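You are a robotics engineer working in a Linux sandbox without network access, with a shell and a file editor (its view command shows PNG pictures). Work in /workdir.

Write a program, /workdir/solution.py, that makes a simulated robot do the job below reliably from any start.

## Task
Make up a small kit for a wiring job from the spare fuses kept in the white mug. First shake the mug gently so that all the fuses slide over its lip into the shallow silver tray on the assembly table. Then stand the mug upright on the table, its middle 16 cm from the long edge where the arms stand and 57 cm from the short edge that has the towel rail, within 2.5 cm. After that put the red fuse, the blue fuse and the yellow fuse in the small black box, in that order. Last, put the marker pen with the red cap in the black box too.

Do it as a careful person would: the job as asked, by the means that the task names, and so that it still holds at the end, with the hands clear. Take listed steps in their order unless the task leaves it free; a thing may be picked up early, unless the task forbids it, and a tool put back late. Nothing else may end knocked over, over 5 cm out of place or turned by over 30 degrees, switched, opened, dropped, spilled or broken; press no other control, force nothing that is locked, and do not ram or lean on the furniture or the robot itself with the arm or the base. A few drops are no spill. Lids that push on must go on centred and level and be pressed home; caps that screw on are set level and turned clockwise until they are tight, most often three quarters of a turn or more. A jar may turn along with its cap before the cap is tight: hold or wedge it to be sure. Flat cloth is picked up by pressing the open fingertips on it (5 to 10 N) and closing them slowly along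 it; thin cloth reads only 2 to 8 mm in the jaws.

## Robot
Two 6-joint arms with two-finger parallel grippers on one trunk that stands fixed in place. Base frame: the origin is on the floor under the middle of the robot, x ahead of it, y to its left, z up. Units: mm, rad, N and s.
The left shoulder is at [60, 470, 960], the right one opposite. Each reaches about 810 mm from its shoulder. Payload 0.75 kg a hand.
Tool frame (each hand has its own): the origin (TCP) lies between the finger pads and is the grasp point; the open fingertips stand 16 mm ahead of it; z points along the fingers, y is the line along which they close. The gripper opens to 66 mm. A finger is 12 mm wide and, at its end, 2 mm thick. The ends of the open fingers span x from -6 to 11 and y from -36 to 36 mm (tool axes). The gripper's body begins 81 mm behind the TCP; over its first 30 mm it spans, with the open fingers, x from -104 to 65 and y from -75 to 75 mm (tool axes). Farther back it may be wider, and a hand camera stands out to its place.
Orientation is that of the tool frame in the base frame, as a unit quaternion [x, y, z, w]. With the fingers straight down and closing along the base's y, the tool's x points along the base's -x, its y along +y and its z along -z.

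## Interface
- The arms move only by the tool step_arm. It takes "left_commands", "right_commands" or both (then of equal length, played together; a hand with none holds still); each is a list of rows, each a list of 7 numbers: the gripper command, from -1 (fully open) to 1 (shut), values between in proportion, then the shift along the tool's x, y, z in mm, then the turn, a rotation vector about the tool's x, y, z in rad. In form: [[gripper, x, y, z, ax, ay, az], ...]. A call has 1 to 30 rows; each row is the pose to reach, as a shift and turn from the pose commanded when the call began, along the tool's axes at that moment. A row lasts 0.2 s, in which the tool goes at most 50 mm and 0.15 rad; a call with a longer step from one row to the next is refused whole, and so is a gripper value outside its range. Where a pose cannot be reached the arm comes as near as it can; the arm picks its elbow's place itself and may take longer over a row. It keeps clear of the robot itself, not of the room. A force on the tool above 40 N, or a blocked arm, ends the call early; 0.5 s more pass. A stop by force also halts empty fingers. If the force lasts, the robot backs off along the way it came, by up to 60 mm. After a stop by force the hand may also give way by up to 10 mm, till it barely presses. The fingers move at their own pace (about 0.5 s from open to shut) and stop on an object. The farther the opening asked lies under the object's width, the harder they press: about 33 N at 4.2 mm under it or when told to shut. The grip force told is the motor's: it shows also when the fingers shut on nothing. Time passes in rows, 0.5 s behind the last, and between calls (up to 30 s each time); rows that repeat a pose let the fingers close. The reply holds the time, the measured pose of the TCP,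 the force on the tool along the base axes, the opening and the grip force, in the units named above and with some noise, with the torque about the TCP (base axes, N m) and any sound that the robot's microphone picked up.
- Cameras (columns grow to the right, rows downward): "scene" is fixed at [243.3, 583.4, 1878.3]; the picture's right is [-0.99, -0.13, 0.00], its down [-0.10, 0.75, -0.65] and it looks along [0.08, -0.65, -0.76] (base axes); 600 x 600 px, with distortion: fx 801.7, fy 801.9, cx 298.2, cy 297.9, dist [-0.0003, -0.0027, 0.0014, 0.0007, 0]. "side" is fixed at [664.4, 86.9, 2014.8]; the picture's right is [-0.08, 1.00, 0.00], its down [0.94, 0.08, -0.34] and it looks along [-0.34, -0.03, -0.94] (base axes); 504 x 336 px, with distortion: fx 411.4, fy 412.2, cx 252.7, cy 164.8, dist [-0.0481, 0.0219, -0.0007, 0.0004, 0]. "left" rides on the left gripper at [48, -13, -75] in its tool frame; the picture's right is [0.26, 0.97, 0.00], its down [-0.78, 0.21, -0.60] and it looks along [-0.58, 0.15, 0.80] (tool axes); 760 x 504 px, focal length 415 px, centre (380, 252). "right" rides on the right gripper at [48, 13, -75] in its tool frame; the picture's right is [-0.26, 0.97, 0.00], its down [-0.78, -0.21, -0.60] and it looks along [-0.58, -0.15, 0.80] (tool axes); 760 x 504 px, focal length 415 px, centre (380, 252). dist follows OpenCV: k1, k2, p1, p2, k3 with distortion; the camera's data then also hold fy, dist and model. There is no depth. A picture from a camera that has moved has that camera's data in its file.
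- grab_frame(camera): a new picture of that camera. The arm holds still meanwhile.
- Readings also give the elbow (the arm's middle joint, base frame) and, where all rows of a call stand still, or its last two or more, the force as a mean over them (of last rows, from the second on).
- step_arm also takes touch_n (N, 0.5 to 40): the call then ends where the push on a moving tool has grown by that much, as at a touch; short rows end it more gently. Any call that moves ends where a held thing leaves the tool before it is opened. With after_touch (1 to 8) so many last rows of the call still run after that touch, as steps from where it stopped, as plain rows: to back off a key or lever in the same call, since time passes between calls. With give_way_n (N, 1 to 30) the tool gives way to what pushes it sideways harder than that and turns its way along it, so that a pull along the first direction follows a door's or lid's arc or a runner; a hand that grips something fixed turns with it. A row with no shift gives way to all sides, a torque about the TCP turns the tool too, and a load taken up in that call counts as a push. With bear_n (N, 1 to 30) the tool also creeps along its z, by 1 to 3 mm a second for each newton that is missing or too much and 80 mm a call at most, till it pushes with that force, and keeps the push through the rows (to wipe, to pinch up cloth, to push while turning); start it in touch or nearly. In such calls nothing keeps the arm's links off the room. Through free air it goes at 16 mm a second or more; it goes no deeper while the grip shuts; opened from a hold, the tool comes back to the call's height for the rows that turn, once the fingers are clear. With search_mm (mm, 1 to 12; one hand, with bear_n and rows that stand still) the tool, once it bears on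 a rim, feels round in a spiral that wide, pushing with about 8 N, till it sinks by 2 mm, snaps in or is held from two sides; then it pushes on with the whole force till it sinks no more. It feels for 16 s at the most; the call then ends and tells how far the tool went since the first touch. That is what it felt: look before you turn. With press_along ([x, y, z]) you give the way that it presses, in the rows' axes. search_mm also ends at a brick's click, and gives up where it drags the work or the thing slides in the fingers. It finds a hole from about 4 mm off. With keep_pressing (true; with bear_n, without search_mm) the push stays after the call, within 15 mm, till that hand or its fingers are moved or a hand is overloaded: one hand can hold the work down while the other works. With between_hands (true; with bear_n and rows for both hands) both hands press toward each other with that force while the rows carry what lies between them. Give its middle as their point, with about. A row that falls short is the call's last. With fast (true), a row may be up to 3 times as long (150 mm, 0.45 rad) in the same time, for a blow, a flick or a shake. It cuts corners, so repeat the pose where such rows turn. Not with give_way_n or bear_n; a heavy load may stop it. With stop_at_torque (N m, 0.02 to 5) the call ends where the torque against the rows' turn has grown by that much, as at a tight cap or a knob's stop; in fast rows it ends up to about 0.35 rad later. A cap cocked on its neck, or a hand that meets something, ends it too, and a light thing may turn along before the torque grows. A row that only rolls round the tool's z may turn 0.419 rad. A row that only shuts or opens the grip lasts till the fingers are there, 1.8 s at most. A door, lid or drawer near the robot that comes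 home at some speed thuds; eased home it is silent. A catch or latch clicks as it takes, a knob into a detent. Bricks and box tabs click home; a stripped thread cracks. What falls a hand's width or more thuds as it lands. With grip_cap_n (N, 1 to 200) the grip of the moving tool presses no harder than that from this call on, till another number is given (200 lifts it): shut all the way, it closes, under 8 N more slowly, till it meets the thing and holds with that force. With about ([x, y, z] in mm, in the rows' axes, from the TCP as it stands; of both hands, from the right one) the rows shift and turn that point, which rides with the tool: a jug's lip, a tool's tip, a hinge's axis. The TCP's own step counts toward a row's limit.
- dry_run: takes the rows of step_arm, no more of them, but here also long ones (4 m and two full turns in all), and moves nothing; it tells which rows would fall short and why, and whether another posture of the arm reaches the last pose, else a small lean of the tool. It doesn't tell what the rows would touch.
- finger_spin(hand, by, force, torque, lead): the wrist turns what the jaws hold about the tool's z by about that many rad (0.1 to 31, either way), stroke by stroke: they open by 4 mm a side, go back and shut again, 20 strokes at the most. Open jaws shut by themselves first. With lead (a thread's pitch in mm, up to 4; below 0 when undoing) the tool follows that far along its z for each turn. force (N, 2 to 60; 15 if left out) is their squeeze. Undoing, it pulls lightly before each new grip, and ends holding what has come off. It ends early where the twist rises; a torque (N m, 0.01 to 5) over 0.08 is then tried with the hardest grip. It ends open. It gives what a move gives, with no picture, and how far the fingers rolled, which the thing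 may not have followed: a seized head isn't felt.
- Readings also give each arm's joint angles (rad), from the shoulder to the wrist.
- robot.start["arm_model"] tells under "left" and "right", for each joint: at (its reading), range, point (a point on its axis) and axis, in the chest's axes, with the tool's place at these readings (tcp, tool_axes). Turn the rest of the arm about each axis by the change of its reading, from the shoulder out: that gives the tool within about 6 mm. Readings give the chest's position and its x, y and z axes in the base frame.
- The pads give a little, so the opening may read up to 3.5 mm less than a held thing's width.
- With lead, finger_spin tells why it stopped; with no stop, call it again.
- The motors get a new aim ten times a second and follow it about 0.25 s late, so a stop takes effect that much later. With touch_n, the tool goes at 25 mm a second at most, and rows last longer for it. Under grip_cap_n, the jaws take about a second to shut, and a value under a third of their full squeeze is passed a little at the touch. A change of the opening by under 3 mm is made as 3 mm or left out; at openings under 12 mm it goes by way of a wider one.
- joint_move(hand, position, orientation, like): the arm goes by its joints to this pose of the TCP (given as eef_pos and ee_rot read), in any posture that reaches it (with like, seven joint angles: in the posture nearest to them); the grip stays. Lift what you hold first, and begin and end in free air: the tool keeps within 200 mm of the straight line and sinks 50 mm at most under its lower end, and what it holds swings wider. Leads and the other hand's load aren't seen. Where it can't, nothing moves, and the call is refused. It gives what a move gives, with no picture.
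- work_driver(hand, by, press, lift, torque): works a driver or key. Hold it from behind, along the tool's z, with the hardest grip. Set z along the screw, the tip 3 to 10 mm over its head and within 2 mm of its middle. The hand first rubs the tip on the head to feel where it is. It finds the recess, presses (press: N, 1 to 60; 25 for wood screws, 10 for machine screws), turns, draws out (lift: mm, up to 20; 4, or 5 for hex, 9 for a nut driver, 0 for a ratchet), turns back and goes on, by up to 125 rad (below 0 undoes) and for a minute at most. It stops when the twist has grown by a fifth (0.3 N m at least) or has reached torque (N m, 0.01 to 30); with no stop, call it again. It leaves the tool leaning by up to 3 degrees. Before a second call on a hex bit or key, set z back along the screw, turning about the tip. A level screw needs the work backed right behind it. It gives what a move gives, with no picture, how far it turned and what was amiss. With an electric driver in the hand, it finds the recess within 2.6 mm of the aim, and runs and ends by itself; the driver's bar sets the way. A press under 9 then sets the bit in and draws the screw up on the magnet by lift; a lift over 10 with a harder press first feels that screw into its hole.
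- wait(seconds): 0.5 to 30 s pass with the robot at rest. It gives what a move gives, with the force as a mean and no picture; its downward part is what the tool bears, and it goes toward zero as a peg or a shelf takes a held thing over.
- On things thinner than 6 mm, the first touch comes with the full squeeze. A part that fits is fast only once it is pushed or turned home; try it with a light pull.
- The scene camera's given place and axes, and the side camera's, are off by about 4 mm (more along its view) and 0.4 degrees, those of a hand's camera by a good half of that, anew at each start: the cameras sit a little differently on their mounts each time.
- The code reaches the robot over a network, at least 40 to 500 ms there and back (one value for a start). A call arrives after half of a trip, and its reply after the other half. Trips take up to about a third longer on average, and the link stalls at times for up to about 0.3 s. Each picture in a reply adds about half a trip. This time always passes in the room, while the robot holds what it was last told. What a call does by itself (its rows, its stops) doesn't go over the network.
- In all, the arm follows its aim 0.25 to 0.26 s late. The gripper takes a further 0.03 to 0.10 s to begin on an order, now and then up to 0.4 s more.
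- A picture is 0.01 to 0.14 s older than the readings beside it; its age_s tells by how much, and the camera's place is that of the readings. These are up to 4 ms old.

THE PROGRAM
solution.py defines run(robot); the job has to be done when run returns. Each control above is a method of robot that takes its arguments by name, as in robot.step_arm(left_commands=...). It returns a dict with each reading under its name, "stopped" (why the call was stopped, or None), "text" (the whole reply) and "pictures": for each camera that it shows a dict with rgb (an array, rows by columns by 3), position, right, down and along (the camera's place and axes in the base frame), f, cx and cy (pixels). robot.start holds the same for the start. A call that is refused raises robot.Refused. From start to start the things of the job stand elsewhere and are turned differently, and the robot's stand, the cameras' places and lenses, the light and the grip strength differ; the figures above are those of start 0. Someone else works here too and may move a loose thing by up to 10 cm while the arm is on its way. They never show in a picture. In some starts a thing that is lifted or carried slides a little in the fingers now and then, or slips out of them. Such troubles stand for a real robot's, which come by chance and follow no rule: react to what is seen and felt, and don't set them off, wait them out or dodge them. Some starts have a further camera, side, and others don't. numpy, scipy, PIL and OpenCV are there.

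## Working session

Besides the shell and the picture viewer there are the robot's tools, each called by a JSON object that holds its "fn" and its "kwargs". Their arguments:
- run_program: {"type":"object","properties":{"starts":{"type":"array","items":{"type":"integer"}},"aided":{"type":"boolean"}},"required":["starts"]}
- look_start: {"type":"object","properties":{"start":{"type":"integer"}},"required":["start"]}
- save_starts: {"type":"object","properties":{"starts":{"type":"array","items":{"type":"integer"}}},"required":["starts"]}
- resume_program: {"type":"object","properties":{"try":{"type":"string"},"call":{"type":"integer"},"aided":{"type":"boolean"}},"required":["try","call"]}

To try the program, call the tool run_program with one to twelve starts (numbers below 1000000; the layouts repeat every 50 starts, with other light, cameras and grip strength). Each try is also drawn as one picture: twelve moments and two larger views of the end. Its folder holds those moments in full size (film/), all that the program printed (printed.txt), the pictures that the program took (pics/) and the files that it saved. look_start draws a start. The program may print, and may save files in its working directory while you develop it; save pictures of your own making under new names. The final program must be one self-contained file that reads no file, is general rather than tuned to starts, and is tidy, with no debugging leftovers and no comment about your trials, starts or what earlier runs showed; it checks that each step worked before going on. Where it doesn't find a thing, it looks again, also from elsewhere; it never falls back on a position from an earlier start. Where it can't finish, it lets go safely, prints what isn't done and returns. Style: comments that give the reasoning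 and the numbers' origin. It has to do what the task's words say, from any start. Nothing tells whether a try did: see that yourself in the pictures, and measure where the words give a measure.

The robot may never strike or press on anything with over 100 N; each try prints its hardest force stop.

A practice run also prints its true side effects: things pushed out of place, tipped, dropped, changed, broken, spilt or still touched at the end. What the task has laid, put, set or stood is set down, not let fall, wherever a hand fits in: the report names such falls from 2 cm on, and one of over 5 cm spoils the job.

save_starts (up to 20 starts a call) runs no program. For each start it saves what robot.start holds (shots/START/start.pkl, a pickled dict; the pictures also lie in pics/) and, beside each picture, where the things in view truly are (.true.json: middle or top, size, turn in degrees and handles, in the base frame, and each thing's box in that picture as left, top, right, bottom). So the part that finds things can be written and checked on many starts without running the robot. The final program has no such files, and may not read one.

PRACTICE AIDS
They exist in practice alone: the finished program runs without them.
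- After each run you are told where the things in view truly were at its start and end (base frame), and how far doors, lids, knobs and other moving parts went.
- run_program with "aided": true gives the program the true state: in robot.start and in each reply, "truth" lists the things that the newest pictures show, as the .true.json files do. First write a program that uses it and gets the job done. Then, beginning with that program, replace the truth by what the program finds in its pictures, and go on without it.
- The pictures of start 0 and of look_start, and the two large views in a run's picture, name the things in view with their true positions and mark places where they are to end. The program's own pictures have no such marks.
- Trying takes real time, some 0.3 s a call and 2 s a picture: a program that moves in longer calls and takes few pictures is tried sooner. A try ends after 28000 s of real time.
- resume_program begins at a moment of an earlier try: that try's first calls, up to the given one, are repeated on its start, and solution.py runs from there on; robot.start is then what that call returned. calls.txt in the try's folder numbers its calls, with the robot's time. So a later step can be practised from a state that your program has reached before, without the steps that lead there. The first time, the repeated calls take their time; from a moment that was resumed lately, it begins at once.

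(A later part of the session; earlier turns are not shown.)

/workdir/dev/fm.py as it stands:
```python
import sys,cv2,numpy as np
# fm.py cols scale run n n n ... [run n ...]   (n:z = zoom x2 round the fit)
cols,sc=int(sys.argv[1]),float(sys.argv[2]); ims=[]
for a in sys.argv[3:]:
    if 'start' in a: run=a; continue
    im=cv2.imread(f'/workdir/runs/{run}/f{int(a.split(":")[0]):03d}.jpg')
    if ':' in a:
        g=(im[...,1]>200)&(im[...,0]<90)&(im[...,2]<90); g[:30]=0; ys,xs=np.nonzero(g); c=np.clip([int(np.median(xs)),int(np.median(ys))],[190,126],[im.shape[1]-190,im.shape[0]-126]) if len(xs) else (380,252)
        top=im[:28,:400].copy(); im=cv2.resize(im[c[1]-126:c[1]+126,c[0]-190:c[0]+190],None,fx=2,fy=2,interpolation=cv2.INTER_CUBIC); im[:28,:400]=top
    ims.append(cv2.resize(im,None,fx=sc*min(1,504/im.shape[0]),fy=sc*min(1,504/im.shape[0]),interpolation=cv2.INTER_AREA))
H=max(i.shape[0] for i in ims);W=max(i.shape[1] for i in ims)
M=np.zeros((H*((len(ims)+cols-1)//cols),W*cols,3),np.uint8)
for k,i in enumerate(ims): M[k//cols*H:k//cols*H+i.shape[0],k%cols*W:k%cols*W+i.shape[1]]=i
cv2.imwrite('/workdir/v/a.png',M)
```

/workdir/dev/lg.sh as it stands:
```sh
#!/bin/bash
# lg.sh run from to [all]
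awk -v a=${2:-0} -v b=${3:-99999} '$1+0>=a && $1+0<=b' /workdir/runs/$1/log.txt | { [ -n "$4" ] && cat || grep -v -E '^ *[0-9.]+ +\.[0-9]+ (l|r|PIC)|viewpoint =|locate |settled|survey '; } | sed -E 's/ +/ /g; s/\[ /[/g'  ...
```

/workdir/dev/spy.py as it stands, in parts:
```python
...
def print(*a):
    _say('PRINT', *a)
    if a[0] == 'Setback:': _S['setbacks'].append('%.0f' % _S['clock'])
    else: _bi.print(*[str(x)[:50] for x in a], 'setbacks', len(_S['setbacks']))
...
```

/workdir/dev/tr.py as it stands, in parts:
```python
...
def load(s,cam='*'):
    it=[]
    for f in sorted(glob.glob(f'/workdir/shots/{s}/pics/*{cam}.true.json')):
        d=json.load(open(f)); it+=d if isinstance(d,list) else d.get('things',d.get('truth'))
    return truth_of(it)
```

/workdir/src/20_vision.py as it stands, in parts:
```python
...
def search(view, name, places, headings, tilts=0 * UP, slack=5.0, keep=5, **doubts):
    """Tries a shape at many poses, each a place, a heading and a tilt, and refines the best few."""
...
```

{"fn": "run_program", "kwargs": {"starts": [1009,209,143,216,61,141,167,226,84,44,36,49], "aided": true}}

```text
start 1009: the program ran to its end; ended at 126 s after 62 calls; force stops 0; side effects: none; picture: runs/045_start1009/film.png
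truly, at the start (base frame, mm): mug middle [362.0, 180.0, 967.0], turned -180.0 degrees; parts tray middle [404.0, -40.0, 935.0], turned -80.0 degrees; assembly table top [632.0, -173.0, 920.0], turned -90.0 degrees; fuse middle [382.0, 168.0, 931.0], turned -90.0 degrees; parts tray middle [280.0, -279.0, 947.0], turned -160.0 degrees; fuse middle [382.0, 193.0, 936.0], turned -90.0 degrees; fuse middle [382.0, 195.0, 943.0], turned -98.0 degrees; marker pen middle [271.0, -44.0, 929.0], turned -87.0 degrees; sponge middle [535.0, -350.0, 936.0]; spanner middle [525.0, 70.0, 923.0], turned -86.0 degrees; fitted oil filter middle [650.0, 40.0, 1028.0], turned -90.0 degrees; test port plug middle [650.0, 125.0, 973.0], turned -90.0 degrees; piston middle [620.0, -230.0, 972.0], turned -70.0 degrees; radiator cap middle [520.0, 485.0, 935.0], turned -10.0 degrees
truly, at the end (base frame, mm): mug middle [369.0, 172.0, 967.0], turned -167.0 degrees; parts tray middle [404.0, -40.0, 935.0], turned -80.0 degrees; assembly table top [632.0, -173.0, 920.0], turned -90.0 degrees; fuse middle [418.0, -19.0, 928.0], turned 16.0 degrees; parts tray middle [280.0, -279.0, 947.0], turned -160.0 degrees; fuse middle [379.0, -50.0, 940.0], turned -55.0 degrees; fuse middle [438.0, -84.0, 928.0], turned 100.0 degrees; marker pen middle [271.0, -44.0, 929.0], turned -87.0 degrees; radiator cap middle [520.0, 485.0, 935.0], turned -10.0 degrees; cap tester pump handle middle [606.0, 570.0, 1063.0], turned to -0.0 degrees (shut 0.0, open 35.0); sponge middle [535.0, -350.0, 936.0]; cap tester bleed button middle [584.0, 614.0, 941.0], slid to -0.0 (shut 0.0, open 6.0); radiator cap middle [670.0, 485.0, 935.0], turned 10.0 degrees; piston middle [620.0, -230.0, 972.0], turned -70.0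 degrees
truly, parts that move: cap tester pump handle turns from 0 (shut) to 35 (open) degrees: -0 at the start, -0 to -0 on the way, -0 at the end; cap tester bleed button slides from 0 (shut) to 6 (open) mm: -0 at the start, -0 to -0 on the way, -0 at the end; ring filer crank turns from 0 (shut) to 360 (open) degrees: 0 at the start, 0 to 0 on the way, 0 at the end
True True 0

start 209: the program ran to its end; ended at 134 s after 63 calls; force stops 0; side effects: none; picture: runs/045_start209/film.png
truly, at the start (base frame, mm): mug middle [362.0, 180.0, 967.0], turned -180.0 degrees; parts tray middle [404.0, -40.0, 935.0], turned -80.0 degrees; assembly table top [632.0, -173.0, 920.0], turned -90.0 degrees; fuse middle [382.0, 168.0, 931.0], turned -90.0 degrees; parts tray middle [280.0, -279.0, 947.0], turned -160.0 degrees; fuse middle [382.0, 193.0, 936.0], turned -90.0 degrees; fuse middle [382.0, 195.0, 943.0], turned -98.0 degrees; marker pen middle [271.0, -44.0, 929.0], turned -87.0 degrees; sponge middle [535.0, -350.0, 936.0]; spanner middle [525.0, 70.0, 923.0], turned -86.0 degrees; fuel injector middle [525.0, -120.0, 995.0], turned -90.0 degrees; piston middle [620.0, -230.0, 972.0], turned -70.0 degrees; fitted oil filter middle [650.0, 40.0, 1028.0], turned -90.0 degrees
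truly, at the end (base frame, mm): mug middle [370.0, 169.0, 967.0], turned -159.0 degrees; parts tray middle [404.0, -40.0, 935.0], turned -80.0 degrees; assembly table top [632.0, -173.0, 920.0], turned -90.0 degrees; fuse middle [411.0, -53.0, 928.0], turned -123.0 degrees; parts tray middle [280.0, -279.0, 947.0], turned -160.0 degrees; fuse middle [377.0, -83.0, 928.0], turned -82.0 degrees; fuse middle [438.0, -83.0, 928.0], turned -121.0 degrees; marker pen middle [271.0, -44.0, 929.0], turned -87.0 degrees; sponge middle [535.0, -350.0, 936.0]; piston middle [620.0, -230.0, 972.0], turned -70.0 degrees
truly, parts that move: cap tester pump handle turns from 0 (shut) to 35 (open) degrees: -0 at the start, -0 to -0 on the way, -0 at the end; cap tester bleed button slides from 0 (shut) to 6 (open) mm: -0 at the start, -0 to -0 on the way, -0 at the end; ring filer crank turns from 0 (shut) to 360 (open) degrees: 0 at the start, 0 to 0 on the way, 0 at the end
True True 0

start 143: the program ran to its end; ended at 195 s after 100 calls; force stops 0; side effects: none; picture: runs/045_start143/film.png
truly, at the start (base frame, mm): mug middle [462.0, 130.0, 967.0], turned -180.0 degrees; parts tray middle [512.0, -64.0, 935.0], turned 90.0 degrees; assembly table top [732.0, -223.0, 920.0], turned -90.0 degrees; fuse middle [482.0, 118.0, 931.0], turned -90.0 degrees; parts tray middle [455.0, -349.0, 947.0], turned -169.0 degrees; fuse middle [482.0, 143.0, 936.0], turned -90.0 degrees; fuse middle [482.0, 145.0, 943.0], turned -98.0 degrees; marker pen middle [362.0, -55.0, 929.0], turned -75.0 degrees; sponge middle [635.0, -400.0, 936.0]
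truly, at the end (base frame, mm): mug middle [464.0, 119.0, 967.0], turned -169.0 degrees; parts tray middle [512.0, -64.0, 935.0], turned 91.0 degrees; assembly table top [732.0, -223.0, 920.0], turned -90.0 degrees; fuse middle [511.0, -74.0, 932.0], turned -125.0 degrees; parts tray middle [455.0, -349.0, 947.0], turned -169.0 degrees; fuse middle [535.0, -97.0, 928.0], turned -125.0 degrees; fuse middle [479.0, -115.0, 939.0], turned -63.0 degrees; marker pen middle [362.0, -55.0, 929.0], turned -75.0 degrees; sponge middle [635.0, -400.0, 936.0]
truly, parts that move: cap tester pump handle turns from 0 (shut) to 35 (open) degrees: -0 at the start, -0 to -0 on the way, -0 at the end; cap tester bleed button slides from 0 (shut) to 6 (open) mm: -0 at the start, -0 to -0 on the way, -0 at the end; ring filer crank turns from 0 (shut) to 360 (open) degrees: 0 at the start, 0 to 0 on the way, 0 at the end
True True 0

start 216: the program ran to its end; ended at 142 s after 62 calls; force stops 0; side effects: none; picture: runs/045_start216/film.png
truly, at the start (base frame, mm): mug middle [362.0, 180.0, 967.0], turned -180.0 degrees; parts tray middle [380.0, 10.0, 935.0], turned -90.0 degrees; assembly table top [632.0, -173.0, 920.0], turned -90.0 degrees; fuse middle [382.0, 168.0, 931.0], turned -90.0 degrees; parts tray middle [316.0, -262.0, 947.0], turned 69.0 degrees; fuse middle [382.0, 193.0, 936.0], turned -90.0 degrees; fuse middle [382.0, 195.0, 943.0], turned -98.0 degrees; marker pen middle [283.0, 14.0, 929.0], turned 104.0 degrees; sponge middle [535.0, -350.0, 936.0]; spanner middle [525.0, 70.0, 923.0], turned -86.0 degrees; test port plug middle [650.0, 125.0, 973.0], turned -90.0 degrees; fitted oil filter middle [650.0, 40.0, 1028.0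], turned -90.0 degrees; radiator cap middle [520.0, 485.0, 935.0], turned -10.0 degrees; piston middle [620.0, -230.0, 972.0], turned -70.0 degrees
truly, at the end (base frame, mm): mug middle [369.0, 169.0, 967.0], turned -177.0 degrees; parts tray middle [380.0, 10.0, 935.0], turned -90.0 degrees; assembly table top [632.0, -173.0, 920.0], turned -90.0 degrees; fuse middle [364.0, 7.0, 928.0], turned 57.0 degrees; parts tray middle [316.0, -262.0, 947.0], turned 69.0 degrees; fuse middle [412.0, 65.0, 928.0], turned 8.0 degrees; fuse middle [404.0, -40.0, 928.0], turned 15.0 degrees; marker pen middle [283.0, 14.0, 929.0], turned 104.0 degrees; radiator cap middle [520.0, 485.0, 935.0], turned -10.0 degrees; sponge middle [535.0, -350.0, 936.0]; piston middle [620.0, -230.0, 972.0], turned -70.0 degrees; fuel injector middle [525.0, -120.0, 995.0], turned -90.0 degrees
truly, parts that move: cap tester pump handle turns from 0 (shut) to 35 (open) degrees: -0 at the start, -0 to -0 on the way, -0 at the end; cap tester bleed button slides from 0 (shut) to 6 (open) mm: -0 at the start, -0 to -0 on the way, -0 at the end; ring filer crank turns from 0 (shut) to 360 (open) degrees: 0 at the start, 0 to 0 on the way, 0 at the end
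True True 0

start 61: the program ran to its end; ended at 242 s after 120 calls; force stops 0; side effects: none; picture: runs/045_start61/film.png
truly, at the start (base frame, mm): mug middle [412.0, 230.0, 967.0], turned -180.0 degrees; parts tray middle [435.0, 66.0, 935.0], turned 82.0 degrees; assembly table top [682.0, -123.0, 920.0], turned -90.0 degrees; fuse middle [432.0, 218.0, 931.0], turned -90.0 degrees; parts tray middle [388.0, -123.0, 947.0], turned 12.0 degrees; fuse middle [432.0, 243.0, 936.0], turned -90.0 degrees; fuse middle [432.0, 245.0, 943.0], turned -98.0 degrees; marker pen middle [303.0, 51.0, 929.0], turned -120.0 degrees; sponge middle [585.0, -300.0, 936.0]; spanner middle [575.0, 120.0, 923.0], turned -86.0 degrees
truly, at the end (base frame, mm): mug middle [416.0, 219.0, 967.0], turned -129.0 degrees; parts tray middle [435.0, 66.0, 935.0], turned 82.0 degrees; assembly table top [682.0, -123.0, 920.0], turned -90.0 degrees; fuse middle [431.0, 44.0, 928.0], turned -67.0 degrees; parts tray middle [388.0, -123.0, 947.0], turned 12.0 degrees; fuse middle [460.0, 23.0, 936.0], turned 24.0 degrees; fuse middle [459.0, 12.0, 928.0], turned -99.0 degrees; marker pen middle [303.0, 51.0, 929.0], turned -120.0 degrees; sponge middle [585.0, -300.0, 936.0]
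truly, parts that move: cap tester pump handle turns from 0 (shut) to 35 (open) degrees: -0 at the start, -0 to -0 on the way, -0 at the end; cap tester bleed button slides from 0 (shut) to 6 (open) mm: -0 at the start, -0 to -0 on the way, -0 at the end; ring filer crank turns from 0 (shut) to 360 (open) degrees: 0 at the start, 0 to 0 on the way, 0 at the end
True True 0

start 141: the program ran to its end; ended at 190 s after 102 calls; force stops 0; side effects: none; picture: runs/045_start141/film.png
truly, at the start (base frame, mm): mug middle [462.0, 130.0, 967.0], turned -180.0 degrees; parts tray middle [501.0, -32.0, 935.0], turned -93.0 degrees; assembly table top [732.0, -223.0, 920.0], turned -90.0 degrees; fuse middle [482.0, 118.0, 931.0], turned -90.0 degrees; parts tray middle [466.0, -321.0, 947.0], turned 165.0 degrees; fuse middle [482.0, 145.0, 943.0], turned -98.0 degrees; marker pen middle [356.0, -81.0, 929.0], turned -126.0 degrees; radiator cap middle [620.0, 435.0, 935.0], turned -10.0 degrees; sponge middle [635.0, -400.0, 936.0]; cap tester pump handle middle [706.0, 520.0, 1063.0], turned to -0.0 degrees (shut 0.0, open 35.0)
truly, at the end (base frame, mm): mug middle [465.0, 125.0, 967.0], turned -169.0 degrees; parts tray middle [501.0, -32.0, 935.0], turned -93.0 degrees; assembly table top [732.0, -223.0, 920.0], turned -90.0 degrees; fuse middle [508.0, -76.0, 933.0], turned -107.0 degrees; parts tray middle [466.0, -321.0, 947.0], turned 165.0 degrees; fuse middle [480.0, -76.0, 928.0], turned -98.0 degrees; fuse middle [463.0, -20.0, 938.0], turned -145.0 degrees; marker pen middle [356.0, -81.0, 929.0], turned -126.0 degrees; radiator cap middle [620.0, 435.0, 935.0], turned -10.0 degrees; sponge middle [635.0, -400.0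, 936.0]; cap tester pump handle middle [706.0, 520.0, 1063.0], turned to -0.0 degrees (shut 0.0, open 35.0)
truly, parts that move: cap tester pump handle turns from 0 (shut) to 35 (open) degrees: -0 at the start, -0 to -0 on the way, -0 at the end; cap tester bleed button slides from 0 (shut) to 6 (open) mm: -0 at the start, -0 to -0 on the way, -0 at the end; ring filer crank turns from 0 (shut) to 360 (open) degrees: 0 at the start, 0 to 0 on the way, 0 at the end
True True 0

start 167: the program ran to its end; ended at 138 s after 66 calls; force stops 0; side effects: none; picture: runs/045_start167/film.png
truly, at the start (base frame, mm): mug middle [512.0, 130.0, 967.0], turned -180.0 degrees; parts tray middle [558.0, -14.0, 935.0], turned 175.0 degrees; assembly table top [783.0, -223.0, 920.0], turned -90.0 degrees; fuse middle [532.0, 118.0, 931.0], turned -90.0 degrees; parts tray middle [451.0, -207.0, 947.0], turned -31.0 degrees; fuse middle [532.0, 143.0, 936.0], turned -90.0 degrees; fuse middle [532.0, 145.0, 943.0], turned -98.0 degrees; marker pen middle [410.0, -23.0, 929.0], turned -71.0 degrees; sponge middle [685.0, -400.0, 936.0]
truly, at the end (base frame, mm): mug middle [517.0, 123.0, 967.0], turned -170.0 degrees; parts tray middle [558.0, -14.0, 935.0], turned 175.0 degrees; assembly table top [783.0, -223.0, 920.0], turned -90.0 degrees; fuse middle [539.0, -39.0, 928.0], turned -168.0 degrees; parts tray middle [451.0, -207.0, 947.0], turned -31.0 degrees; fuse middle [527.0, 17.0, 928.0], turned -11.0 degrees; fuse middle [583.0, -43.0, 928.0], turned -93.0 degrees; marker pen middle [410.0, -23.0, 929.0], turned -71.0 degrees; radiator cap middle [670.0, 435.0, 935.0], turned -10.0 degrees; sponge middle [685.0, -400.0, 936.0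]
truly, parts that move: cap tester pump handle turns from 0 (shut) to 35 (open) degrees: -0 at the start, -0 to -0 on the way, -0 at the end; cap tester bleed button slides from 0 (shut) to 6 (open) mm: -0 at the start, -0 to -0 on the way, -0 at the end; ring filer crank turns from 0 (shut) to 360 (open) degrees: 0 at the start, 0 to 0 on the way, 0 at the end
True True 0

start 226: the program ran to its end; ended at 127 s after 62 calls; force stops 0; side effects: none; picture: runs/045_start226/film.png
truly, at the start (base frame, mm): mug middle [362.0, 180.0, 967.0], turned -180.0 degrees; parts tray middle [389.0, 13.0, 935.0], turned 69.0 degrees; assembly table top [632.0, -173.0, 920.0], turned -90.0 degrees; fuse middle [382.0, 168.0, 931.0], turned -90.0 degrees; parts tray middle [385.0, -188.0, 947.0], turned 141.0 degrees; fuse middle [382.0, 193.0, 936.0], turned -90.0 degrees; fuse middle [382.0, 195.0, 943.0], turned -98.0 degrees; marker pen middle [263.0, -8.0, 929.0], turned -109.0 degrees; sponge middle [535.0, -350.0, 936.0]; spanner middle [525.0, 70.0, 923.0], turned -86.0 degrees; piston middle [620.0, -230.0, 972.0], turned -70.0 degrees; radiator cap middle [520.0, 485.0, 935.0], turned -10.0 degrees
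truly, at the end (base frame, mm): mug middle [367.0, 168.0, 967.0], turned -174.0 degrees; parts tray middle [389.0, 13.0, 935.0], turned 69.0 degrees; assembly table top [632.0, -173.0, 920.0], turned -90.0 degrees; fuse middle [420.0, 43.0, 928.0], turned -59.0 degrees; parts tray middle [385.0, -188.0, 947.0], turned 141.0 degrees; fuse middle [376.0, -2.0, 943.0], turned -37.0 degrees; fuse middle [361.0, 22.0, 928.0], turned -68.0 degrees; marker pen middle [263.0, -8.0, 929.0], turned -109.0 degrees; radiator cap middle [520.0, 485.0, 935.0], turned -10.0 degrees; cap tester pump handle middle [606.0, 570.0, 1063.0], turned to -0.0 degrees (shut 0.0, open 35.0); sponge middle [535.0, -350.0, 936.0]; cap tester bleed button middle [584.0, 614.0, 941.0], slid to -0.0 (shut 0.0, open 6.0); radiator cap middle [670.0, 485.0, 935.0], turned 10.0 degrees; piston middle [620.0, -230.0, 972.0], turned -70.0 degrees; fuel injector middle [525.0, -120.0, 995.0], turned -90.0 degrees
truly, parts that move: cap tester pump handle turns from 0 (shut) to 35 (open) degrees: -0 at the start, -0 to -0 on the way, -0 at the end; cap tester bleed button slides from 0 (shut) to 6 (open) mm: -0 at the start, -0 to -0 on the way, -0 at the end; ring filer crank turns from 0 (shut) to 360 (open) degrees: 0 at the start, 0 to 0 on the way, 0 at the end
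True True 0

start 84: the program ran to its end; ended at 135 s after 64 calls; force stops 0; side effects: none; picture: runs/045_start84/film.png
truly, at the start (base frame, mm): mug middle [562.0, 180.0, 967.0], turned -180.0 degrees; parts tray middle [567.0, 22.0, 935.0], turned -76.0 degrees; assembly table top [832.0, -173.0, 920.0], turned -90.0 degrees; fuse middle [582.0, 168.0, 931.0], turned -90.0 degrees; parts tray middle [581.0, -200.0, 947.0], turned -83.0 degrees; fuse middle [582.0, 195.0, 943.0], turned -98.0 degrees; marker pen middle [450.0, -45.0, 929.0], turned 75.0 degrees
truly, at the end (base frame, mm): mug middle [569.0, 175.0, 967.0], turned -173.0 degrees; parts tray middle [567.0, 22.0, 935.0], turned -77.0 degrees; assembly table top [832.0, -173.0, 920.0], turned -90.0 degrees; fuse middle [564.0, -17.0, 928.0], turned -81.0 degrees; parts tray middle [581.0, -200.0, 947.0], turned -83.0 degrees; fuse middle [610.0, -17.0, 938.0], turned 148.0 degrees; fuse middle [578.0, 36.0, 928.0], turned -33.0 degrees; marker pen middle [450.0, -45.0, 929.0], turned 75.0 degrees
truly, parts that move: cap tester pump handle turns from 0 (shut) to 35 (open) degrees: -0 at the start, -0 to -0 on the way, -0 at the end; cap tester bleed button slides from 0 (shut) to 6 (open) mm: -0 at the start, -0 to -0 on the way, -0 at the end; ring filer crank turns from 0 (shut) to 360 (open) degrees: 0 at the start, 0 to 0 on the way, 0 at the end
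True True 0

start 44: the program ran to its end; ended at 152 s after 64 calls; force stops 0; side effects: none; picture: runs/045_start44/film.png
truly, at the start (base frame, mm): mug middle [362.0, 180.0, 967.0], turned -180.0 degrees; parts tray middle [381.0, -13.0, 935.0], turned 87.0 degrees; assembly table top [632.0, -173.0, 920.0], turned -90.0 degrees; fuse middle [382.0, 168.0, 931.0], turned -90.0 degrees; parts tray middle [354.0, -308.0, 947.0], turned -80.0 degrees; fuse middle [382.0, 193.0, 936.0], turned -90.0 degrees; fuse middle [382.0, 195.0, 943.0], turned -98.0 degrees; marker pen middle [256.0, -40.0, 929.0], turned -55.0 degrees; sponge middle [535.0, -350.0, 936.0]; spanner middle [525.0, 70.0, 923.0], turned -86.0 degrees; fitted oil filter middle [650.0, 40.0, 1028.0], turned -90.0 degrees; test port plug middle [650.0, 125.0, 973.0], turned -90.0 degrees; fuel injector middle [525.0, -120.0, 995.0], turned -90.0 degrees; piston middle [620.0, -230.0, 972.0], turned -70.0 degrees
truly, at the end (base frame, mm): mug middle [375.0, 169.0, 967.0], turned -163.0 degrees; parts tray middle [381.0, -13.0, 935.0], turned 87.0 degrees; assembly table top [632.0, -173.0, 920.0], turned -90.0 degrees; fuse middle [382.0, -71.0, 928.0], turned 0.0 degrees; parts tray middle [354.0, -308.0, 947.0], turned -80.0 degrees; fuse middle [383.0, -30.0, 928.0], turned 11.0 degrees; fuse middle [353.0, -8.0, 938.0], turned -124.0 degrees; marker pen middle [256.0, -40.0, 929.0], turned -55.0 degrees; radiator cap middle [520.0, 485.0, 935.0], turned -10.0 degrees; cap tester pump handle middle [606.0, 570.0, 1063.0], turned to -0.0 degrees (shut 0.0, open 35.0); sponge middle [535.0, -350.0, 936.0]; cap tester bleed button middle [584.0, 614.0, 941.0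], slid to -0.0 (shut 0.0, open 6.0); piston middle [620.0, -230.0, 972.0], turned -70.0 degrees
truly, parts that move: cap tester pump handle turns from 0 (shut) to 35 (open) degrees: -0 at the start, -0 to -0 on the way, -0 at the end; cap tester bleed button slides from 0 (shut) to 6 (open) mm: -0 at the start, -0 to -0 on the way, -0 at the end; ring filer crank turns from 0 (shut) to 360 (open) degrees: 0 at the start, 0 to 0 on the way, 0 at the end
True True 0

start 36: the program ran to its end; ended at 193 s after 98 calls; force stops 0; side effects: none; picture: runs/045_start36/film.png
truly, at the start (base frame, mm): mug middle [362.0, 180.0, 967.0], turned -180.0 degrees; parts tray middle [395.0, 5.0, 935.0], turned 102.0 degrees; assembly table top [632.0, -173.0, 920.0], turned -90.0 degrees; fuse middle [382.0, 168.0, 931.0], turned -90.0 degrees; parts tray middle [403.0, -304.0, 947.0], turned -15.0 degrees; fuse middle [382.0, 193.0, 936.0], turned -90.0 degrees; fuse middle [382.0, 195.0, 943.0], turned -98.0 degrees; marker pen middle [253.0, -123.0, 929.0], turned 121.0 degrees; sponge middle [535.0, -350.0, 936.0]; spanner middle [525.0, 70.0, 923.0], turned -86.0 degrees; radiator cap middle [520.0, 485.0, 935.0], turned -10.0 degrees; test port plug middle [650.0, 125.0, 973.0], turned -90.0 degrees; fitted oil filter middle [650.0, 40.0, 1028.0], turned -90.0 degrees; piston middle [620.0, -230.0, 972.0], turned -70.0 degrees
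truly, at the end (base frame, mm): mug middle [362.0, 181.0, 967.0], turned 179.0 degrees; parts tray middle [395.0, 5.0, 935.0], turned 102.0 degrees; assembly table top [632.0, -173.0, 920.0], turned -90.0 degrees; fuse middle [425.0, 1.0, 928.0], turned -78.0 degrees; parts tray middle [403.0, -304.0, 947.0], turned -15.0 degrees; fuse middle [377.0, -34.0, 928.0], turned -94.0 degrees; fuse middle [365.0, -6.0, 932.0], turned -84.0 degrees; marker pen middle [253.0, -123.0, 929.0], turned 121.0 degrees; radiator cap middle [520.0, 485.0, 935.0], turned -10.0 degrees; cap tester pump handle middle [606.0, 570.0, 1063.0], turned to -0.0 degrees (shut 0.0, open 35.0); sponge middle [535.0, -350.0, 936.0]; cap tester bleed button middle [584.0, 614.0, 941.0], slid to -0.0 (shut 0.0, open 6.0); radiator cap middle [670.0, 485.0, 935.0], turned 10.0 degrees; piston middle [620.0, -230.0, 972.0], turned -70.0 degrees
truly, parts that move: cap tester pump handle turns from 0 (shut) to 35 (open) degrees: -0 at the start, -0 to -0 on the way, -0 at the end; cap tester bleed button slides from 0 (shut) to 6 (open) mm: -0 at the start, -0 to -0 on the way, -0 at the end; ring filer crank turns from 0 (shut) to 360 (open) degrees: 0 at the start, 0 to 0 on the way, 0 at the end
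True True 0

start 49: the program ran to its end; ended at 131 s after 63 calls; force stops 0; side effects: none; picture: runs/045_start49/film.png
truly, at the start (base frame, mm): mug middle [412.0, 80.0, 967.0], turned -180.0 degrees; parts tray middle [445.0, -61.0, 935.0], turned -25.0 degrees; assembly table top [682.0, -272.0, 920.0], turned -90.0 degrees; fuse middle [432.0, 68.0, 931.0], turned -90.0 degrees; parts tray middle [414.0, -328.0, 947.0], turned -114.0 degrees; fuse middle [432.0, 93.0, 936.0], turned -90.0 degrees; fuse middle [432.0, 95.0, 943.0], turned -98.0 degrees; marker pen middle [303.0, -118.0, 929.0], turned -92.0 degrees; cap tester pump handle middle [656.0, 470.0, 1063.0], turned to -0.0 degrees (shut 0.0, open 35.0); radiator cap middle [570.0, 385.0, 935.0], turned -10.0 degrees; fuel injector middle [575.0, -220.0, 995.0], turned -90.0 degrees; cap tester bleed button middle [634.0, 514.0, 941.0], slid to -0.0 (shut 0.0, open 6.0); spanner middle [575.0, -30.0, 923.0], turned -86.0 degrees
truly, at the end (base frame, mm): mug middle [414.0, 83.0, 967.0], turned -163.0 degrees; parts tray middle [445.0, -61.0, 935.0], turned -25.0 degrees; assembly table top [682.0, -272.0, 920.0], turned -90.0 degrees; fuse middle [441.0, -40.0, 936.0], turned -115.0 degrees; parts tray middle [414.0, -328.0, 947.0], turned -114.0 degrees; fuse middle [436.0, -50.0, 928.0], turned -139.0 degrees; fuse middle [419.0, -81.0, 928.0], turned -45.0 degrees; marker pen middle [303.0, -118.0, 929.0], turned -92.0 degrees; sponge middle [585.0, -450.0, 936.0]; radiator cap middle [570.0, 385.0, 935.0], turned -10.0 degrees; cap tester pump handle middle [656.0, 470.0, 1063.0], turned to -0.0 degrees (shut 0.0, open 35.0); cap tester bleed button middle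 [634.0, 514.0, 941.0], slid to -0.0 (shut 0.0, open 6.0); fuel injector middle [575.0, -220.0, 995.0], turned -90.0 degrees; piston middle [670.0, -330.0, 972.0], turned -70.0 degrees
truly, parts that move: cap tester pump handle turns from 0 (shut) to 35 (open) degrees: -0 at the start, -0 to -0 on the way, -0 at the end; cap tester bleed button slides from 0 (shut) to 6 (open) mm: -0 at the start, -0 to -0 on the way, -0 at the end; ring filer crank turns from 0 (shut) to 360 (open) degrees: 0 at the start, 0 to 0 on the way, 0 at the end
True True 0
```

```bash
cd /workdir; python dev/t_width.py >/dev/null; python - <<'EOF'
import pickle
for o in pickle.load(open('/tmp/widths.pkl','rb')):
    if o['run']>='045': print(o['run'],o['t'],o['plan'],'g',o['g'],'w',o['w'],'dt',o['dt'],'LOST' if o['lost'] else '')
EOF
for r in runs/045*; do echo $r $(grep -E "press = " $r/log.txt | head -1 | cut -c1-60) $(grep -m1 "LOAD mug" $r/log.txt | sed 's/.*tilt \([0-9.]*\) true/\1/' ); done
```

```text
045_start1009 43.5 ('l', -85, 30) g 32.6 w [12.4, 10.3, 9.7, 10.0, 10.3, 10.0] dt [1, 0, 1, 0, 0] 
045_start141 40.6 ('l', -91, 30) g 33.3 w [12.5, 9.9, 9.6, 10.9, 10.2] dt [10, 9, 9, 9, 9] 
045_start141 152.8 ('l', -85, 30) g 33.1 w [12.2, 9.9, 10.9] dt [] 
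045_start143 45.5 ('l', -89, 30) g 26.8 w [12.5, 9.2, 8.8, 7.5] dt [8, 7, 8, 7, 7] 
045_start143 157.7 ('l', -90, 30) g 27.1 w [13.2, 9.9, 10.3] dt [] 
045_start167 46.8 ('l', -90, 30) g 32.5 w [12.6, 9.9, 9.6, 10.2, 9.9] dt [-1, -2, -2, -1, -1] 
045_start209 46.2 ('l', -85, 30) g 23.8 w [10.4, 9.4, 9.0, 9.4, 10.1, 9.7] dt [6, 7, 6, 6, 6] 
045_start216 50.6 ('l', -93, 30) g 33.4 w [13.0, 9.4, 9.1] dt [0, 0, 0, 0, -1] 
045_start226 43.4 ('l', -90, 30) g 30.0 w [12.0, 10.5, 10.1, 9.7, 10.5] dt [5, 5, 4, 4, 5] 
045_start36 47.0 ('l', -86, 30) g 33.1 w [12.6, 10.1, 9.7, 10.7, 11.8, 11.3, 10.9] dt [12, 12, 12, 11, 11] 
045_start36 158.5 ('l', -86, 30) g 33.2 w [12.2, 9.9, 9.4] dt [] 
045_start44 55.4 ('l', -86, 30) g 33.1 w [11.3, 9.4, 9.8] dt [-3, -4, -3, -3, -3] 
045_start49 45.3 ('l', -87, 30) g 21.2 w [12.6, 9.5, 9.2, 9.5, 9.2] dt [4, 3, 4, 4, 4] 
045_start61 45.4 ('l', -93, 30) g 21.9 w [13.0, 9.6, 9.3, 9.0, 9.3, 9.9, 9.3] dt [8, 7, 8, 7, 7] 
045_start61 158.4 ('l', -59, 30) g 21.9 w [13.3, 10.4, 9.9, 9.6, 9.9, 10.4, 10.1, 9.6] dt [6, 6, 6, 6, 6] 
045_start84 46.4 ('l', -88, 30) g 33.2 w [11.2, 10.1, 9.6] dt [1, 1, 1, 1, 1] 
runs/045_start1009 41.9 press = -0.2 | off [ 0.3 0. -0.4] 11.6(last pic) {'centre': [359.0, 173.0, 1008.0], 'tilt': 12, 'yaw': -173.0}
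runs/045_start141 39.0 press = 0.1 | off [ 0. -0.3 0.8] 7.5(last pic) {'centre': [456.0, 122.0, 1004.0], 'tilt': 14, 'yaw': -174.0}
runs/045_start143 43.9 press = 0.1 | off [ 0.4 -0.5 1.1] 10.5(last pic) {'centre': [456.0, 124.0, 1004.0], 'tilt': 21, 'yaw': -170.0}
runs/045_start167 45.2 press = -0.2 | off [ 0.4 -0.4 0.1] 14.3(last pic) {'centre': [506.0, 125.0, 1003.0], 'tilt': 14, 'yaw': -173.0}
runs/045_start209 44.5 press = -0.0 | off [-1. 0.2 -0.5] 4.3(last pic) {'centre': [356.0, 179.0, 1013.0], 'tilt': 10, 'yaw': -172.0}
runs/045_start216 48.7 press = -0.8 | off [ 1.4 -0.8 -0.3] 10.4(last pic) {'centre': [361.0, 177.0, 1005.0], 'tilt': 13, 'yaw': -174.0}
runs/045_start226 41.6 press = 0.7 | off [0.2 0.3 0.9] 5.9(last pic) {'centre': [355.0, 175.0, 1013.0], 'tilt': 9, 'yaw': -177.0}
runs/045_start36 45.3 press = 1.0 | off [-0.7 0.8 0.6] 5.1(last pic) {'centre': [356.0, 181.0, 1003.0], 'tilt': 15, 'yaw': -176.0}
runs/045_start44 53.5 press = -0.2 | off [ 0.2 -0. -0.3] 12.6(last pic) {'centre': [363.0, 177.0, 1005.0], 'tilt': 11, 'yaw': -172.0}
runs/045_start49 43.7 press = 0.4 | off [1.1 0.3 0.2] 10.0(last pic) {'centre': [401.0, 86.0, 1010.0], 'tilt': 15, 'yaw': -167.0}
runs/045_start61 43.8 press = 0.1 | off [ 0.1 -0.1 0.4] 7.4(last pic) {'centre': [407.0, 234.0, 1012.0], 'tilt': 15, 'yaw': -167.0}
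runs/045_start84 44.6 press = 0.2 | off [-0.3 0.5 -0.4] 10.7(last pic) {'centre': [557.0, 175.0, 1010.0], 'tilt': 8, 'yaw': -174.0}
```

```bash
cd /workdir && for s in 1009 141 143 167 209 216 226 36 44 49 61 84; do echo -n "$s: "; for r in $(ls -d runs/0[34]*_start$s); do echo -n " ${r:5:3}=$(grep -m1 'LOAD mug' $r/log.txt 2>/dev/null | sed "s/.*'tilt': \([0-9]*\).*/\1/")"; done; echo; done; W=190 dev/lg.sh 045_start143 43 100 all | grep -E "refine mug|tray_stays| w (7|8|9|1[0-3])"; python dev/fm.py 3 0.7 034_start143 12 045_start143 12 18 045_start36 12 045_start61 12 045_start226 12
```

```text
1009:  039= 044=8 045=12
141:  032=7 045=14
143:  032=9 033=9 034=10 045=21
167:  032=11 045=14
209:  034=5 045=10
216:  034=9 045=13
226:  035=11 045=9
36:  030=13 031=14 045=15
44:  030=7 045=11
49:  030=12 031=14 045=15
61:  030=14 045=15
84:  045=8
 45.5 .26 l 4 [414.3 129.6 984.1] F [-11. 4. 2.] w 12.5 26.8 J [24 188 92] 
 49.0 .27 l 14 [413.5 130.7 1036. ] F [-2. 1. -6.] w 9.2 26.8 J [16 178 98] 
 49.0 #12 refine mug [480.3 138.8 980.2] h -176 tilt [0.9 10.4] q 0.75 seen 0.18 ERR [5.6 11.5 23.7] yaw -6.3 ttilt 21 0.9s
 51.8 .29 l 4 [421.8 131. 1042.2] F [17. -6. -3.] w 9.2 27.4 J [14 180 91] 
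 57.5 .30 l 24 [457. -100.1 1090.6] F [-16. 19. -2.] w 9.2 27.0 J [61 116 51] 
 57.5 #13 tray_stays True seen 0.33 drop 0.01 true mug [447.0, -118.0, 1034.0] 91 read [452.9 -99.2 1041.8] fuses [[421.0, -144.0, 1003.0], [420.0, -131.0, 1003.0], [427.0, -126.0, 1003.0]]
 60.7 .32 l 11 [473.8 -111.9 1083. ] F [-17. 17. -2.] w 9.2 26.8 J [72 108 58] 
 60.7 #14 tray_stays True seen 0.24 drop 0.01 true mug [453.0, -139.0, 1030.0] 105 read [460.6 -119.3 1036.4] fuses [[448.0, -139.0, 984.0], [525.0, -111.0, 940.0], [484.0, -108.0, 941.0]]
 65.3 .34 l 18 [490.9 -70.4 1081.8] F [22. -19. -6.] w 9.2 27.0 J [67 121 72] 
 65.3 #15 tray_stays True seen 0.00 drop 0.00 true mug [465.0, -102.0, 1032.0] 114 read [472.5 -81.8 1037.8] fuses [[511.0, -74.0, 932.0], [535.0, -97.0, 928.0], [479.0, -115.0, 939.0]]
 69.4 .36 l 15 [494.1 -93.2 1088.9] F [-20. 19. -3.] w 9.2 27.6 J [75 109 70] 
 69.4 #16 tray_stays True seen 0.06 drop 0.00 true mug [463.0, -130.0, 1044.0] 121 read [471.4 -108.9 1048.4] fuses [[511.0, -74.0, 932.0], [535.0, -97.0, 928.0], [479.0, -115.0, 939.0]]
 74.4 .38 l 20 [515.4 -48.2 1077.2] F [22. -19. -7.] w 9.2 27.3 J [71 123 83] 
 74.4 #17 tray_stays True seen 0.00 drop 0.00 true mug [480.0, -88.0, 1037.0] 129 read [488.6 -67.2 1040.8] fuses [[511.0, -74.0, 932.0], [535.0, -97.0, 928.0], [479.0, -115.0, 939.0]]
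 78.5 .40 l 15 [518. -71. 1083.4] F [-20. 19. -2.] w 9.0 27.1 J [79 112 83] 
 81.6 .41 l 12 [460.7 -100.1 1082.5] F [0. 1. -12.] w 8.8 27.5 J [63 115 53] 
 86.8 .42 l 23 [416.2 129.8 1044.5] F [17. -9. -2.] w 8.8 26.8 J [13 181 92] 
 86.8 #18 refine mug [482.7 136. 990.7] h -178 tilt [2.2 5.8] q 0.68 seen 0.18 ERR [0.8 19.6 15.2] yaw -1.6 ttilt 14 0.8s
 90.1 .44 l 7 [420. 131.1 1015.5] F [3. -2. 4.] w 8.8 26.5 J [17 192 87] 
 91.4 .45 l 3 [421. 132.2 1008.6] F [1. -1. 2.] w 8.8 27.5 J [18 193 87] 
 92.8 .46 l 4 [420. 131.4 1001.9] F [4. -1. 3.] w 8.8 27.1 J [19 194 87] 
 94.0 .47 l 3 [418.8 131. 996.1] F [3. -0. 4.] w 8.8 27.1 J [20 194 87] 
 95.2 .48 l 3 [418.3 129.8 990.5] F [1. 0. 4.] w 8.8 27.2 J [21 196 86] 
 96.7 .49 l 4 [418.7 129.4 985.3] F [-3. -2. 7.] w 8.8 26.1 J [22 196 86] 
 97.7 .50 l 2 [419.4 129.1 982.1] F [-1. -2. 6.] w 8.8 27.1 J [23 196 86] 
 98.9 .51 l 3 [419.8 130.3 977.1] F [2. -3. 8.] w 7.5 27.3 J [24 197 87] 
```

View /workdir/v/a.png

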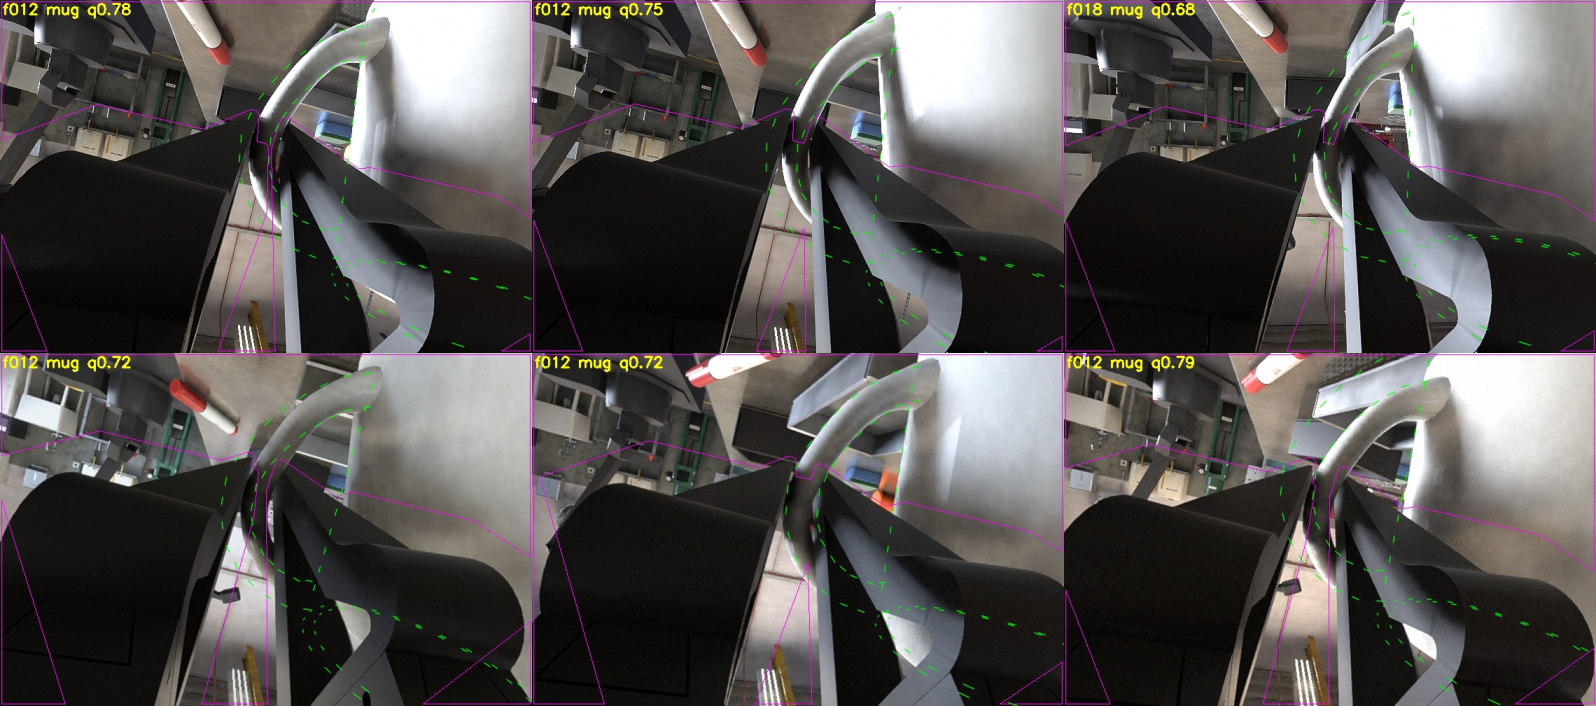

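```bash
cd /workdir && cat > dev/t_out.py <<'EOF'
import re,glob,numpy as np,collections
cnt=collections.Counter(); rows=[]
for f in sorted(glob.glob('/workdir/runs/0[3-9]*_start*/log.txt')):
    run=f.split('/')[-2]; seq=[]
    for l in open(f):
        t=re.search(r'tray_stays .* true mug \[(.*?)\] (\d+) read \[(.*?)\] fuses (.*)',l)
        if t:
            F=eval(t[4]); seq.append((int(t[2]),sum(x[2]>962 for x in F),sum(x[2]<=962 for x in F)))
        if 'set_mug_down' in l and seq: break
    if len(seq)==5:
        k=next((i for i,s in enumerate(seq) if s[2]==3),None)
        cnt[k]+=1
        if k is None or k>=3: print(run,seq)
print(cnt)
EOF
python dev/t_out.py
```

```text
030_start36 [(89, 2, 0), (103, 2, 0), (112, 0, 2), (119, 0, 2), (128, 0, 2)]
030_start42 [(76, 3, 0), (91, 3, 0), (99, 3, 0), (108, 2, 1), (115, 0, 3)]
030_start44 [(84, 2, 0), (98, 2, 0), (107, 2, 0), (115, 0, 3), (123, 0, 3)]
030_start49 [(81, 2, 0), (95, 2, 0), (103, 2, 0), (110, 2, 0), (118, 0, 3)]
030_start53 [(86, 3, 0), (101, 3, 0), (109, 2, 1), (117, 0, 3), (125, 0, 3)]
030_start54 [(86, 2, 0), (101, 2, 0), (108, 2, 0), (117, 0, 3), (124, 0, 3)]
030_start55 [(90, 3, 0), (102, 3, 0), (109, 3, 0), (116, 0, 3), (123, 0, 3)]
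030_start57 [(87, 2, 0), (102, 2, 0), (110, 1, 2), (118, 0, 3), (126, 0, 3)]
030_start58 [(84, 2, 0), (99, 2, 0), (106, 2, 1), (115, 0, 2), (123, 0, 2)]
031_start111 [(84, 2, 0), (100, 2, 0), (108, 2, 0), (115, 0, 2), (124, 0, 2)]
031_start127 [(83, 3, 0), (98, 3, 0), (106, 2, 1), (114, 0, 3), (122, 0, 3)]
031_start128 [(79, 2, 0), (94, 2, 0), (101, 2, 0), (110, 0, 3), (117, 0, 3)]
031_start134 [(80, 0, 0), (95, 0, 0), (103, 0, 0), (111, 0, 0), (119, 0, 1)]
031_start138 [(86, 3, 0), (100, 3, 0), (108, 2, 1), (116, 0, 3), (124, 0, 3)]
031_start139 [(80, 2, 0), (95, 2, 0), (103, 2, 0), (112, 0, 3), (121, 0, 3)]
031_start140 [(81, 3, 0), (95, 3, 0), (103, 3, 0), (111, 1, 2), (119, 0, 3)]
031_start36 [(96, 2, 0), (111, 0, 2), (119, 0, 2), (126, 0, 2), (135, 0, 3)]
031_start49 [(85, 2, 0), (101, 2, 0), (108, 2, 0), (116, 0, 3), (125, 0, 3)]
031_start60 [(83, 2, 0), (98, 2, 0), (106, 2, 0), (114, 0, 3), (122, 0, 3)]
032_start128 [(80, 2, 0), (95, 2, 0), (103, 2, 0), (110, 0, 3), (118, 0, 3)]
032_start141 [(85, 2, 0), (100, 2, 0), (107, 2, 1), (115, 0, 3), (123, 0, 3)]
032_start143 [(87, 3, 0), (101, 3, 0), (109, 1, 2), (118, 0, 3), (126, 0, 3)]
032_start144 [(76, 2, 0), (91, 2, 0), (99, 2, 0), (107, 2, 0), (115, 0, 3)]
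032_start152 [(86, 2, 0), (101, 2, 0), (109, 1, 1), (117, 0, 3), (124, 0, 3)]
032_start153 [(83, 3, 0), (98, 3, 0), (106, 3, 0), (114, 0, 3), (122, 0, 3)]
032_start158 [(88, 3, 0), (103, 3, 0), (110, 3, 0), (118, 0, 3), (126, 0, 3)]
032_start161 [(86, 1, 0), (101, 1, 0), (109, 1, 0), (117, 0, 2), (125, 0, 2)]
032_start167 [(87, 3, 0), (101, 3, 0), (110, 1, 2), (118, 0, 3), (125, 0, 3)]
032_start184 [(87, 2, 0), (101, 2, 0), (110, 0, 2), (118, 0, 3), (125, 0, 3)]
033_start102 [(85, 2, 0), (101, 2, 0), (108, 2, 1), (116, 0, 3), (124, 0, 3)]
033_start103 [(84, 3, 0), (99, 3, 0), (107, 2, 1), (115, 0, 3), (123, 0, 3)]
033_start104 [(86, 3, 0), (100, 3, 0), (108, 1, 2), (116, 0, 3), (123, 0, 3)]
033_start107 [(88, 3, 0), (103, 3, 0), (111, 1, 2), (119, 0, 3), (127, 0, 3)]
033_start138 [(86, 3, 0), (100, 3, 0), (108, 2, 1), (116, 0, 3), (124, 0, 3)]
033_start177 [(82, 3, 0), (96, 3, 0), (104, 2, 1), (112, 1, 2), (120, 0, 3)]
033_start184 [(84, 2, 0), (98, 2, 0), (105, 2, 0), (114, 0, 3), (122, 0, 3)]
033_start188 [(84, 2, 0), (99, 2, 0), (107, 2, 0), (115, 0, 3), (123, 0, 3)]
033_start190 [(76, 1, 0), (90, 1, 0), (99, 1, 0), (106, 1, 0), (115, 0, 2)]
033_start234 [(82, 0, 0), (96, 0, 0), (103, 0, 0), (112, 0, 1), (119, 0, 2)]
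034_start143 [(85, 3, 0), (100, 3, 0), (108, 3, 0), (116, 0, 3), (123, 0, 3)]
034_start205 [(87, 2, 0), (101, 2, 0), (109, 1, 2), (117, 0, 3), (125, 0, 3)]
034_start208 [(87, 2, 0), (101, 2, 0), (108, 1, 2), (117, 0, 3), (124, 0, 3)]
034_start210 [(82, 2, 0), (97, 2, 0), (104, 2, 0), (112, 0, 3), (120, 0, 3)]
034_start212 [(82, 1, 0), (97, 1, 0), (105, 1, 1), (113, 0, 3), (121, 0, 3)]
034_start213 [(83, 2, 0), (98, 2, 0), (106, 2, 0), (114, 0, 3), (122, 0, 2)]
034_start215 [(85, 1, 0), (99, 1, 0), (108, 0, 1), (116, 0, 3), (124, 0, 1)]
034_start216 [(82, 2, 0), (96, 2, 0), (105, 2, 0), (112, 0, 2), (121, 0, 2)]
034_start218 [(81, 2, 0), (95, 2, 0), (103, 2, 0), (111, 0, 3), (119, 0, 3)]
034_start240 [(78, 2, 0), (93, 2, 0), (101, 2, 0), (109, 1, 2), (117, 0, 3)]
035_start219 [(82, 0, 0), (97, 0, 0), (105, 0, 0), (112, 0, 2), (120, 0, 1)]
035_start221 [(86, 2, 0), (101, 2, 0), (109, 1, 2), (116, 0, 3), (125, 0, 2)]
035_start222 [(80, 1, 0), (94, 1, 0), (102, 1, 0), (110, 1, 2), (118, 0, 3)]
035_start224 [(85, 1, 0), (100, 1, 0), (109, 1, 1), (116, 0, 3), (124, 0, 3)]
035_start229 [(83, 2, 0), (98, 2, 0), (105, 2, 0), (113, 0, 3), (121, 0, 3)]
035_start230 [(84, 2, 0), (99, 2, 0), (107, 2, 1), (114, 0, 3), (123, 0, 3)]
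035_start266 [(88, 1, 0), (103, 1, 0), (111, 1, 0), (119, 0, 2), (128, 0, 2)]
037_start232 [(83, 3, 0), (99, 3, 0), (106, 2, 1), (115, 0, 3), (122, 0, 3)]
037_start233 [(82, 2, 0), (97, 2, 0), (105, 2, 0), (113, 0, 3), (118, 0, 3)]
037_start236 [(87, 2, 0), (102, 2, 0), (110, 1, 2), (117, 0, 3), (125, 0, 3)]
037_start239 [(80, 2, 0), (94, 2, 0), (102, 2, 0), (110, 0, 3), (118, 0, 3)]
037_start261 [(85, 1, 0), (100, 1, 0), (108, 1, 0), (116, 0, 3), (124, 0, 3)]
037_start267 [(85, 3, 0), (99, 3, 0), (108, 3, 0), (116, 0, 3), (123, 0, 3)]
037_start277 [(84, 2, 0), (98, 2, 0), (106, 3, 0), (114, 0, 3), (122, 0, 3)]
037_start284 [(89, 2, 0), (104, 3, 0), (112, 1, 2), (120, 0, 3), (128, 0, 3)]
037_start290 [(84, 2, 0), (99, 2, 0), (107, 2, 0), (115, 0, 3), (123, 0, 2)]
040_start1000 [(87, 2, 0), (100, 2, 1), (109, 2, 1), (116, 0, 3), (125, 0, 3)]
043_start1000 [(85, 2, 0), (100, 2, 0), (108, 2, 0), (116, 0, 2), (124, 0, 3)]
044_start1013 [(85, 2, 0), (99, 2, 0), (108, 0, 2), (115, 0, 2), (123, 0, 2)]
044_start1014 [(83, 2, 0), (97, 2, 0), (105, 2, 0), (112, 0, 3), (121, 0, 3)]
044_start1015 [(81, 3, 0), (96, 3, 0), (104, 3, 0), (113, 0, 3), (120, 0, 3)]
044_start1016 [(82, 2, 0), (96, 2, 0), (105, 2, 0), (112, 2, 1), (120, 0, 3)]
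044_start1017 [(81, 3, 0), (96, 3, 0), (104, 3, 0), (111, 1, 2), (119, 0, 3)]
044_start1018 [(82, 0, 0), (96, 0, 0), (104, 0, 1), (112, 0, 3), (120, 0, 2)]
044_start1019 [(88, 3, 0), (103, 3, 0), (112, 2, 1), (119, 0, 3), (127, 0, 3)]
044_start1050 [(86, 3, 0), (99, 3, 0), (107, 2, 1), (115, 0, 3), (123, 0, 3)]
045_start1009 [(84, 1, 0), (98, 1, 0), (107, 1, 1), (114, 0, 3), (122, 0, 2)]
045_start167 [(82, 3, 0), (96, 3, 0), (104, 3, 0), (113, 0, 3), (121, 0, 3)]
045_start216 [(83, 2, 0), (98, 2, 0), (106, 2, 1), (114, 0, 3), (121, 0, 2)]
045_start44 [(81, 2, 0), (94, 2, 0), (103, 2, 0), (111, 2, 0), (119, 0, 3)]
045_start61 [(91, 3, 0), (105, 3, 0), (114, 1, 2), (120, 0, 3), (129, 0, 3)]
045_start84 [(84, 1, 0), (99, 1, 0), (107, 1, 1), (115, 0, 3), (123, 0, 3)]
Counter({3: 58, 2: 22, 4: 12, None: 11, 1: 5})
```

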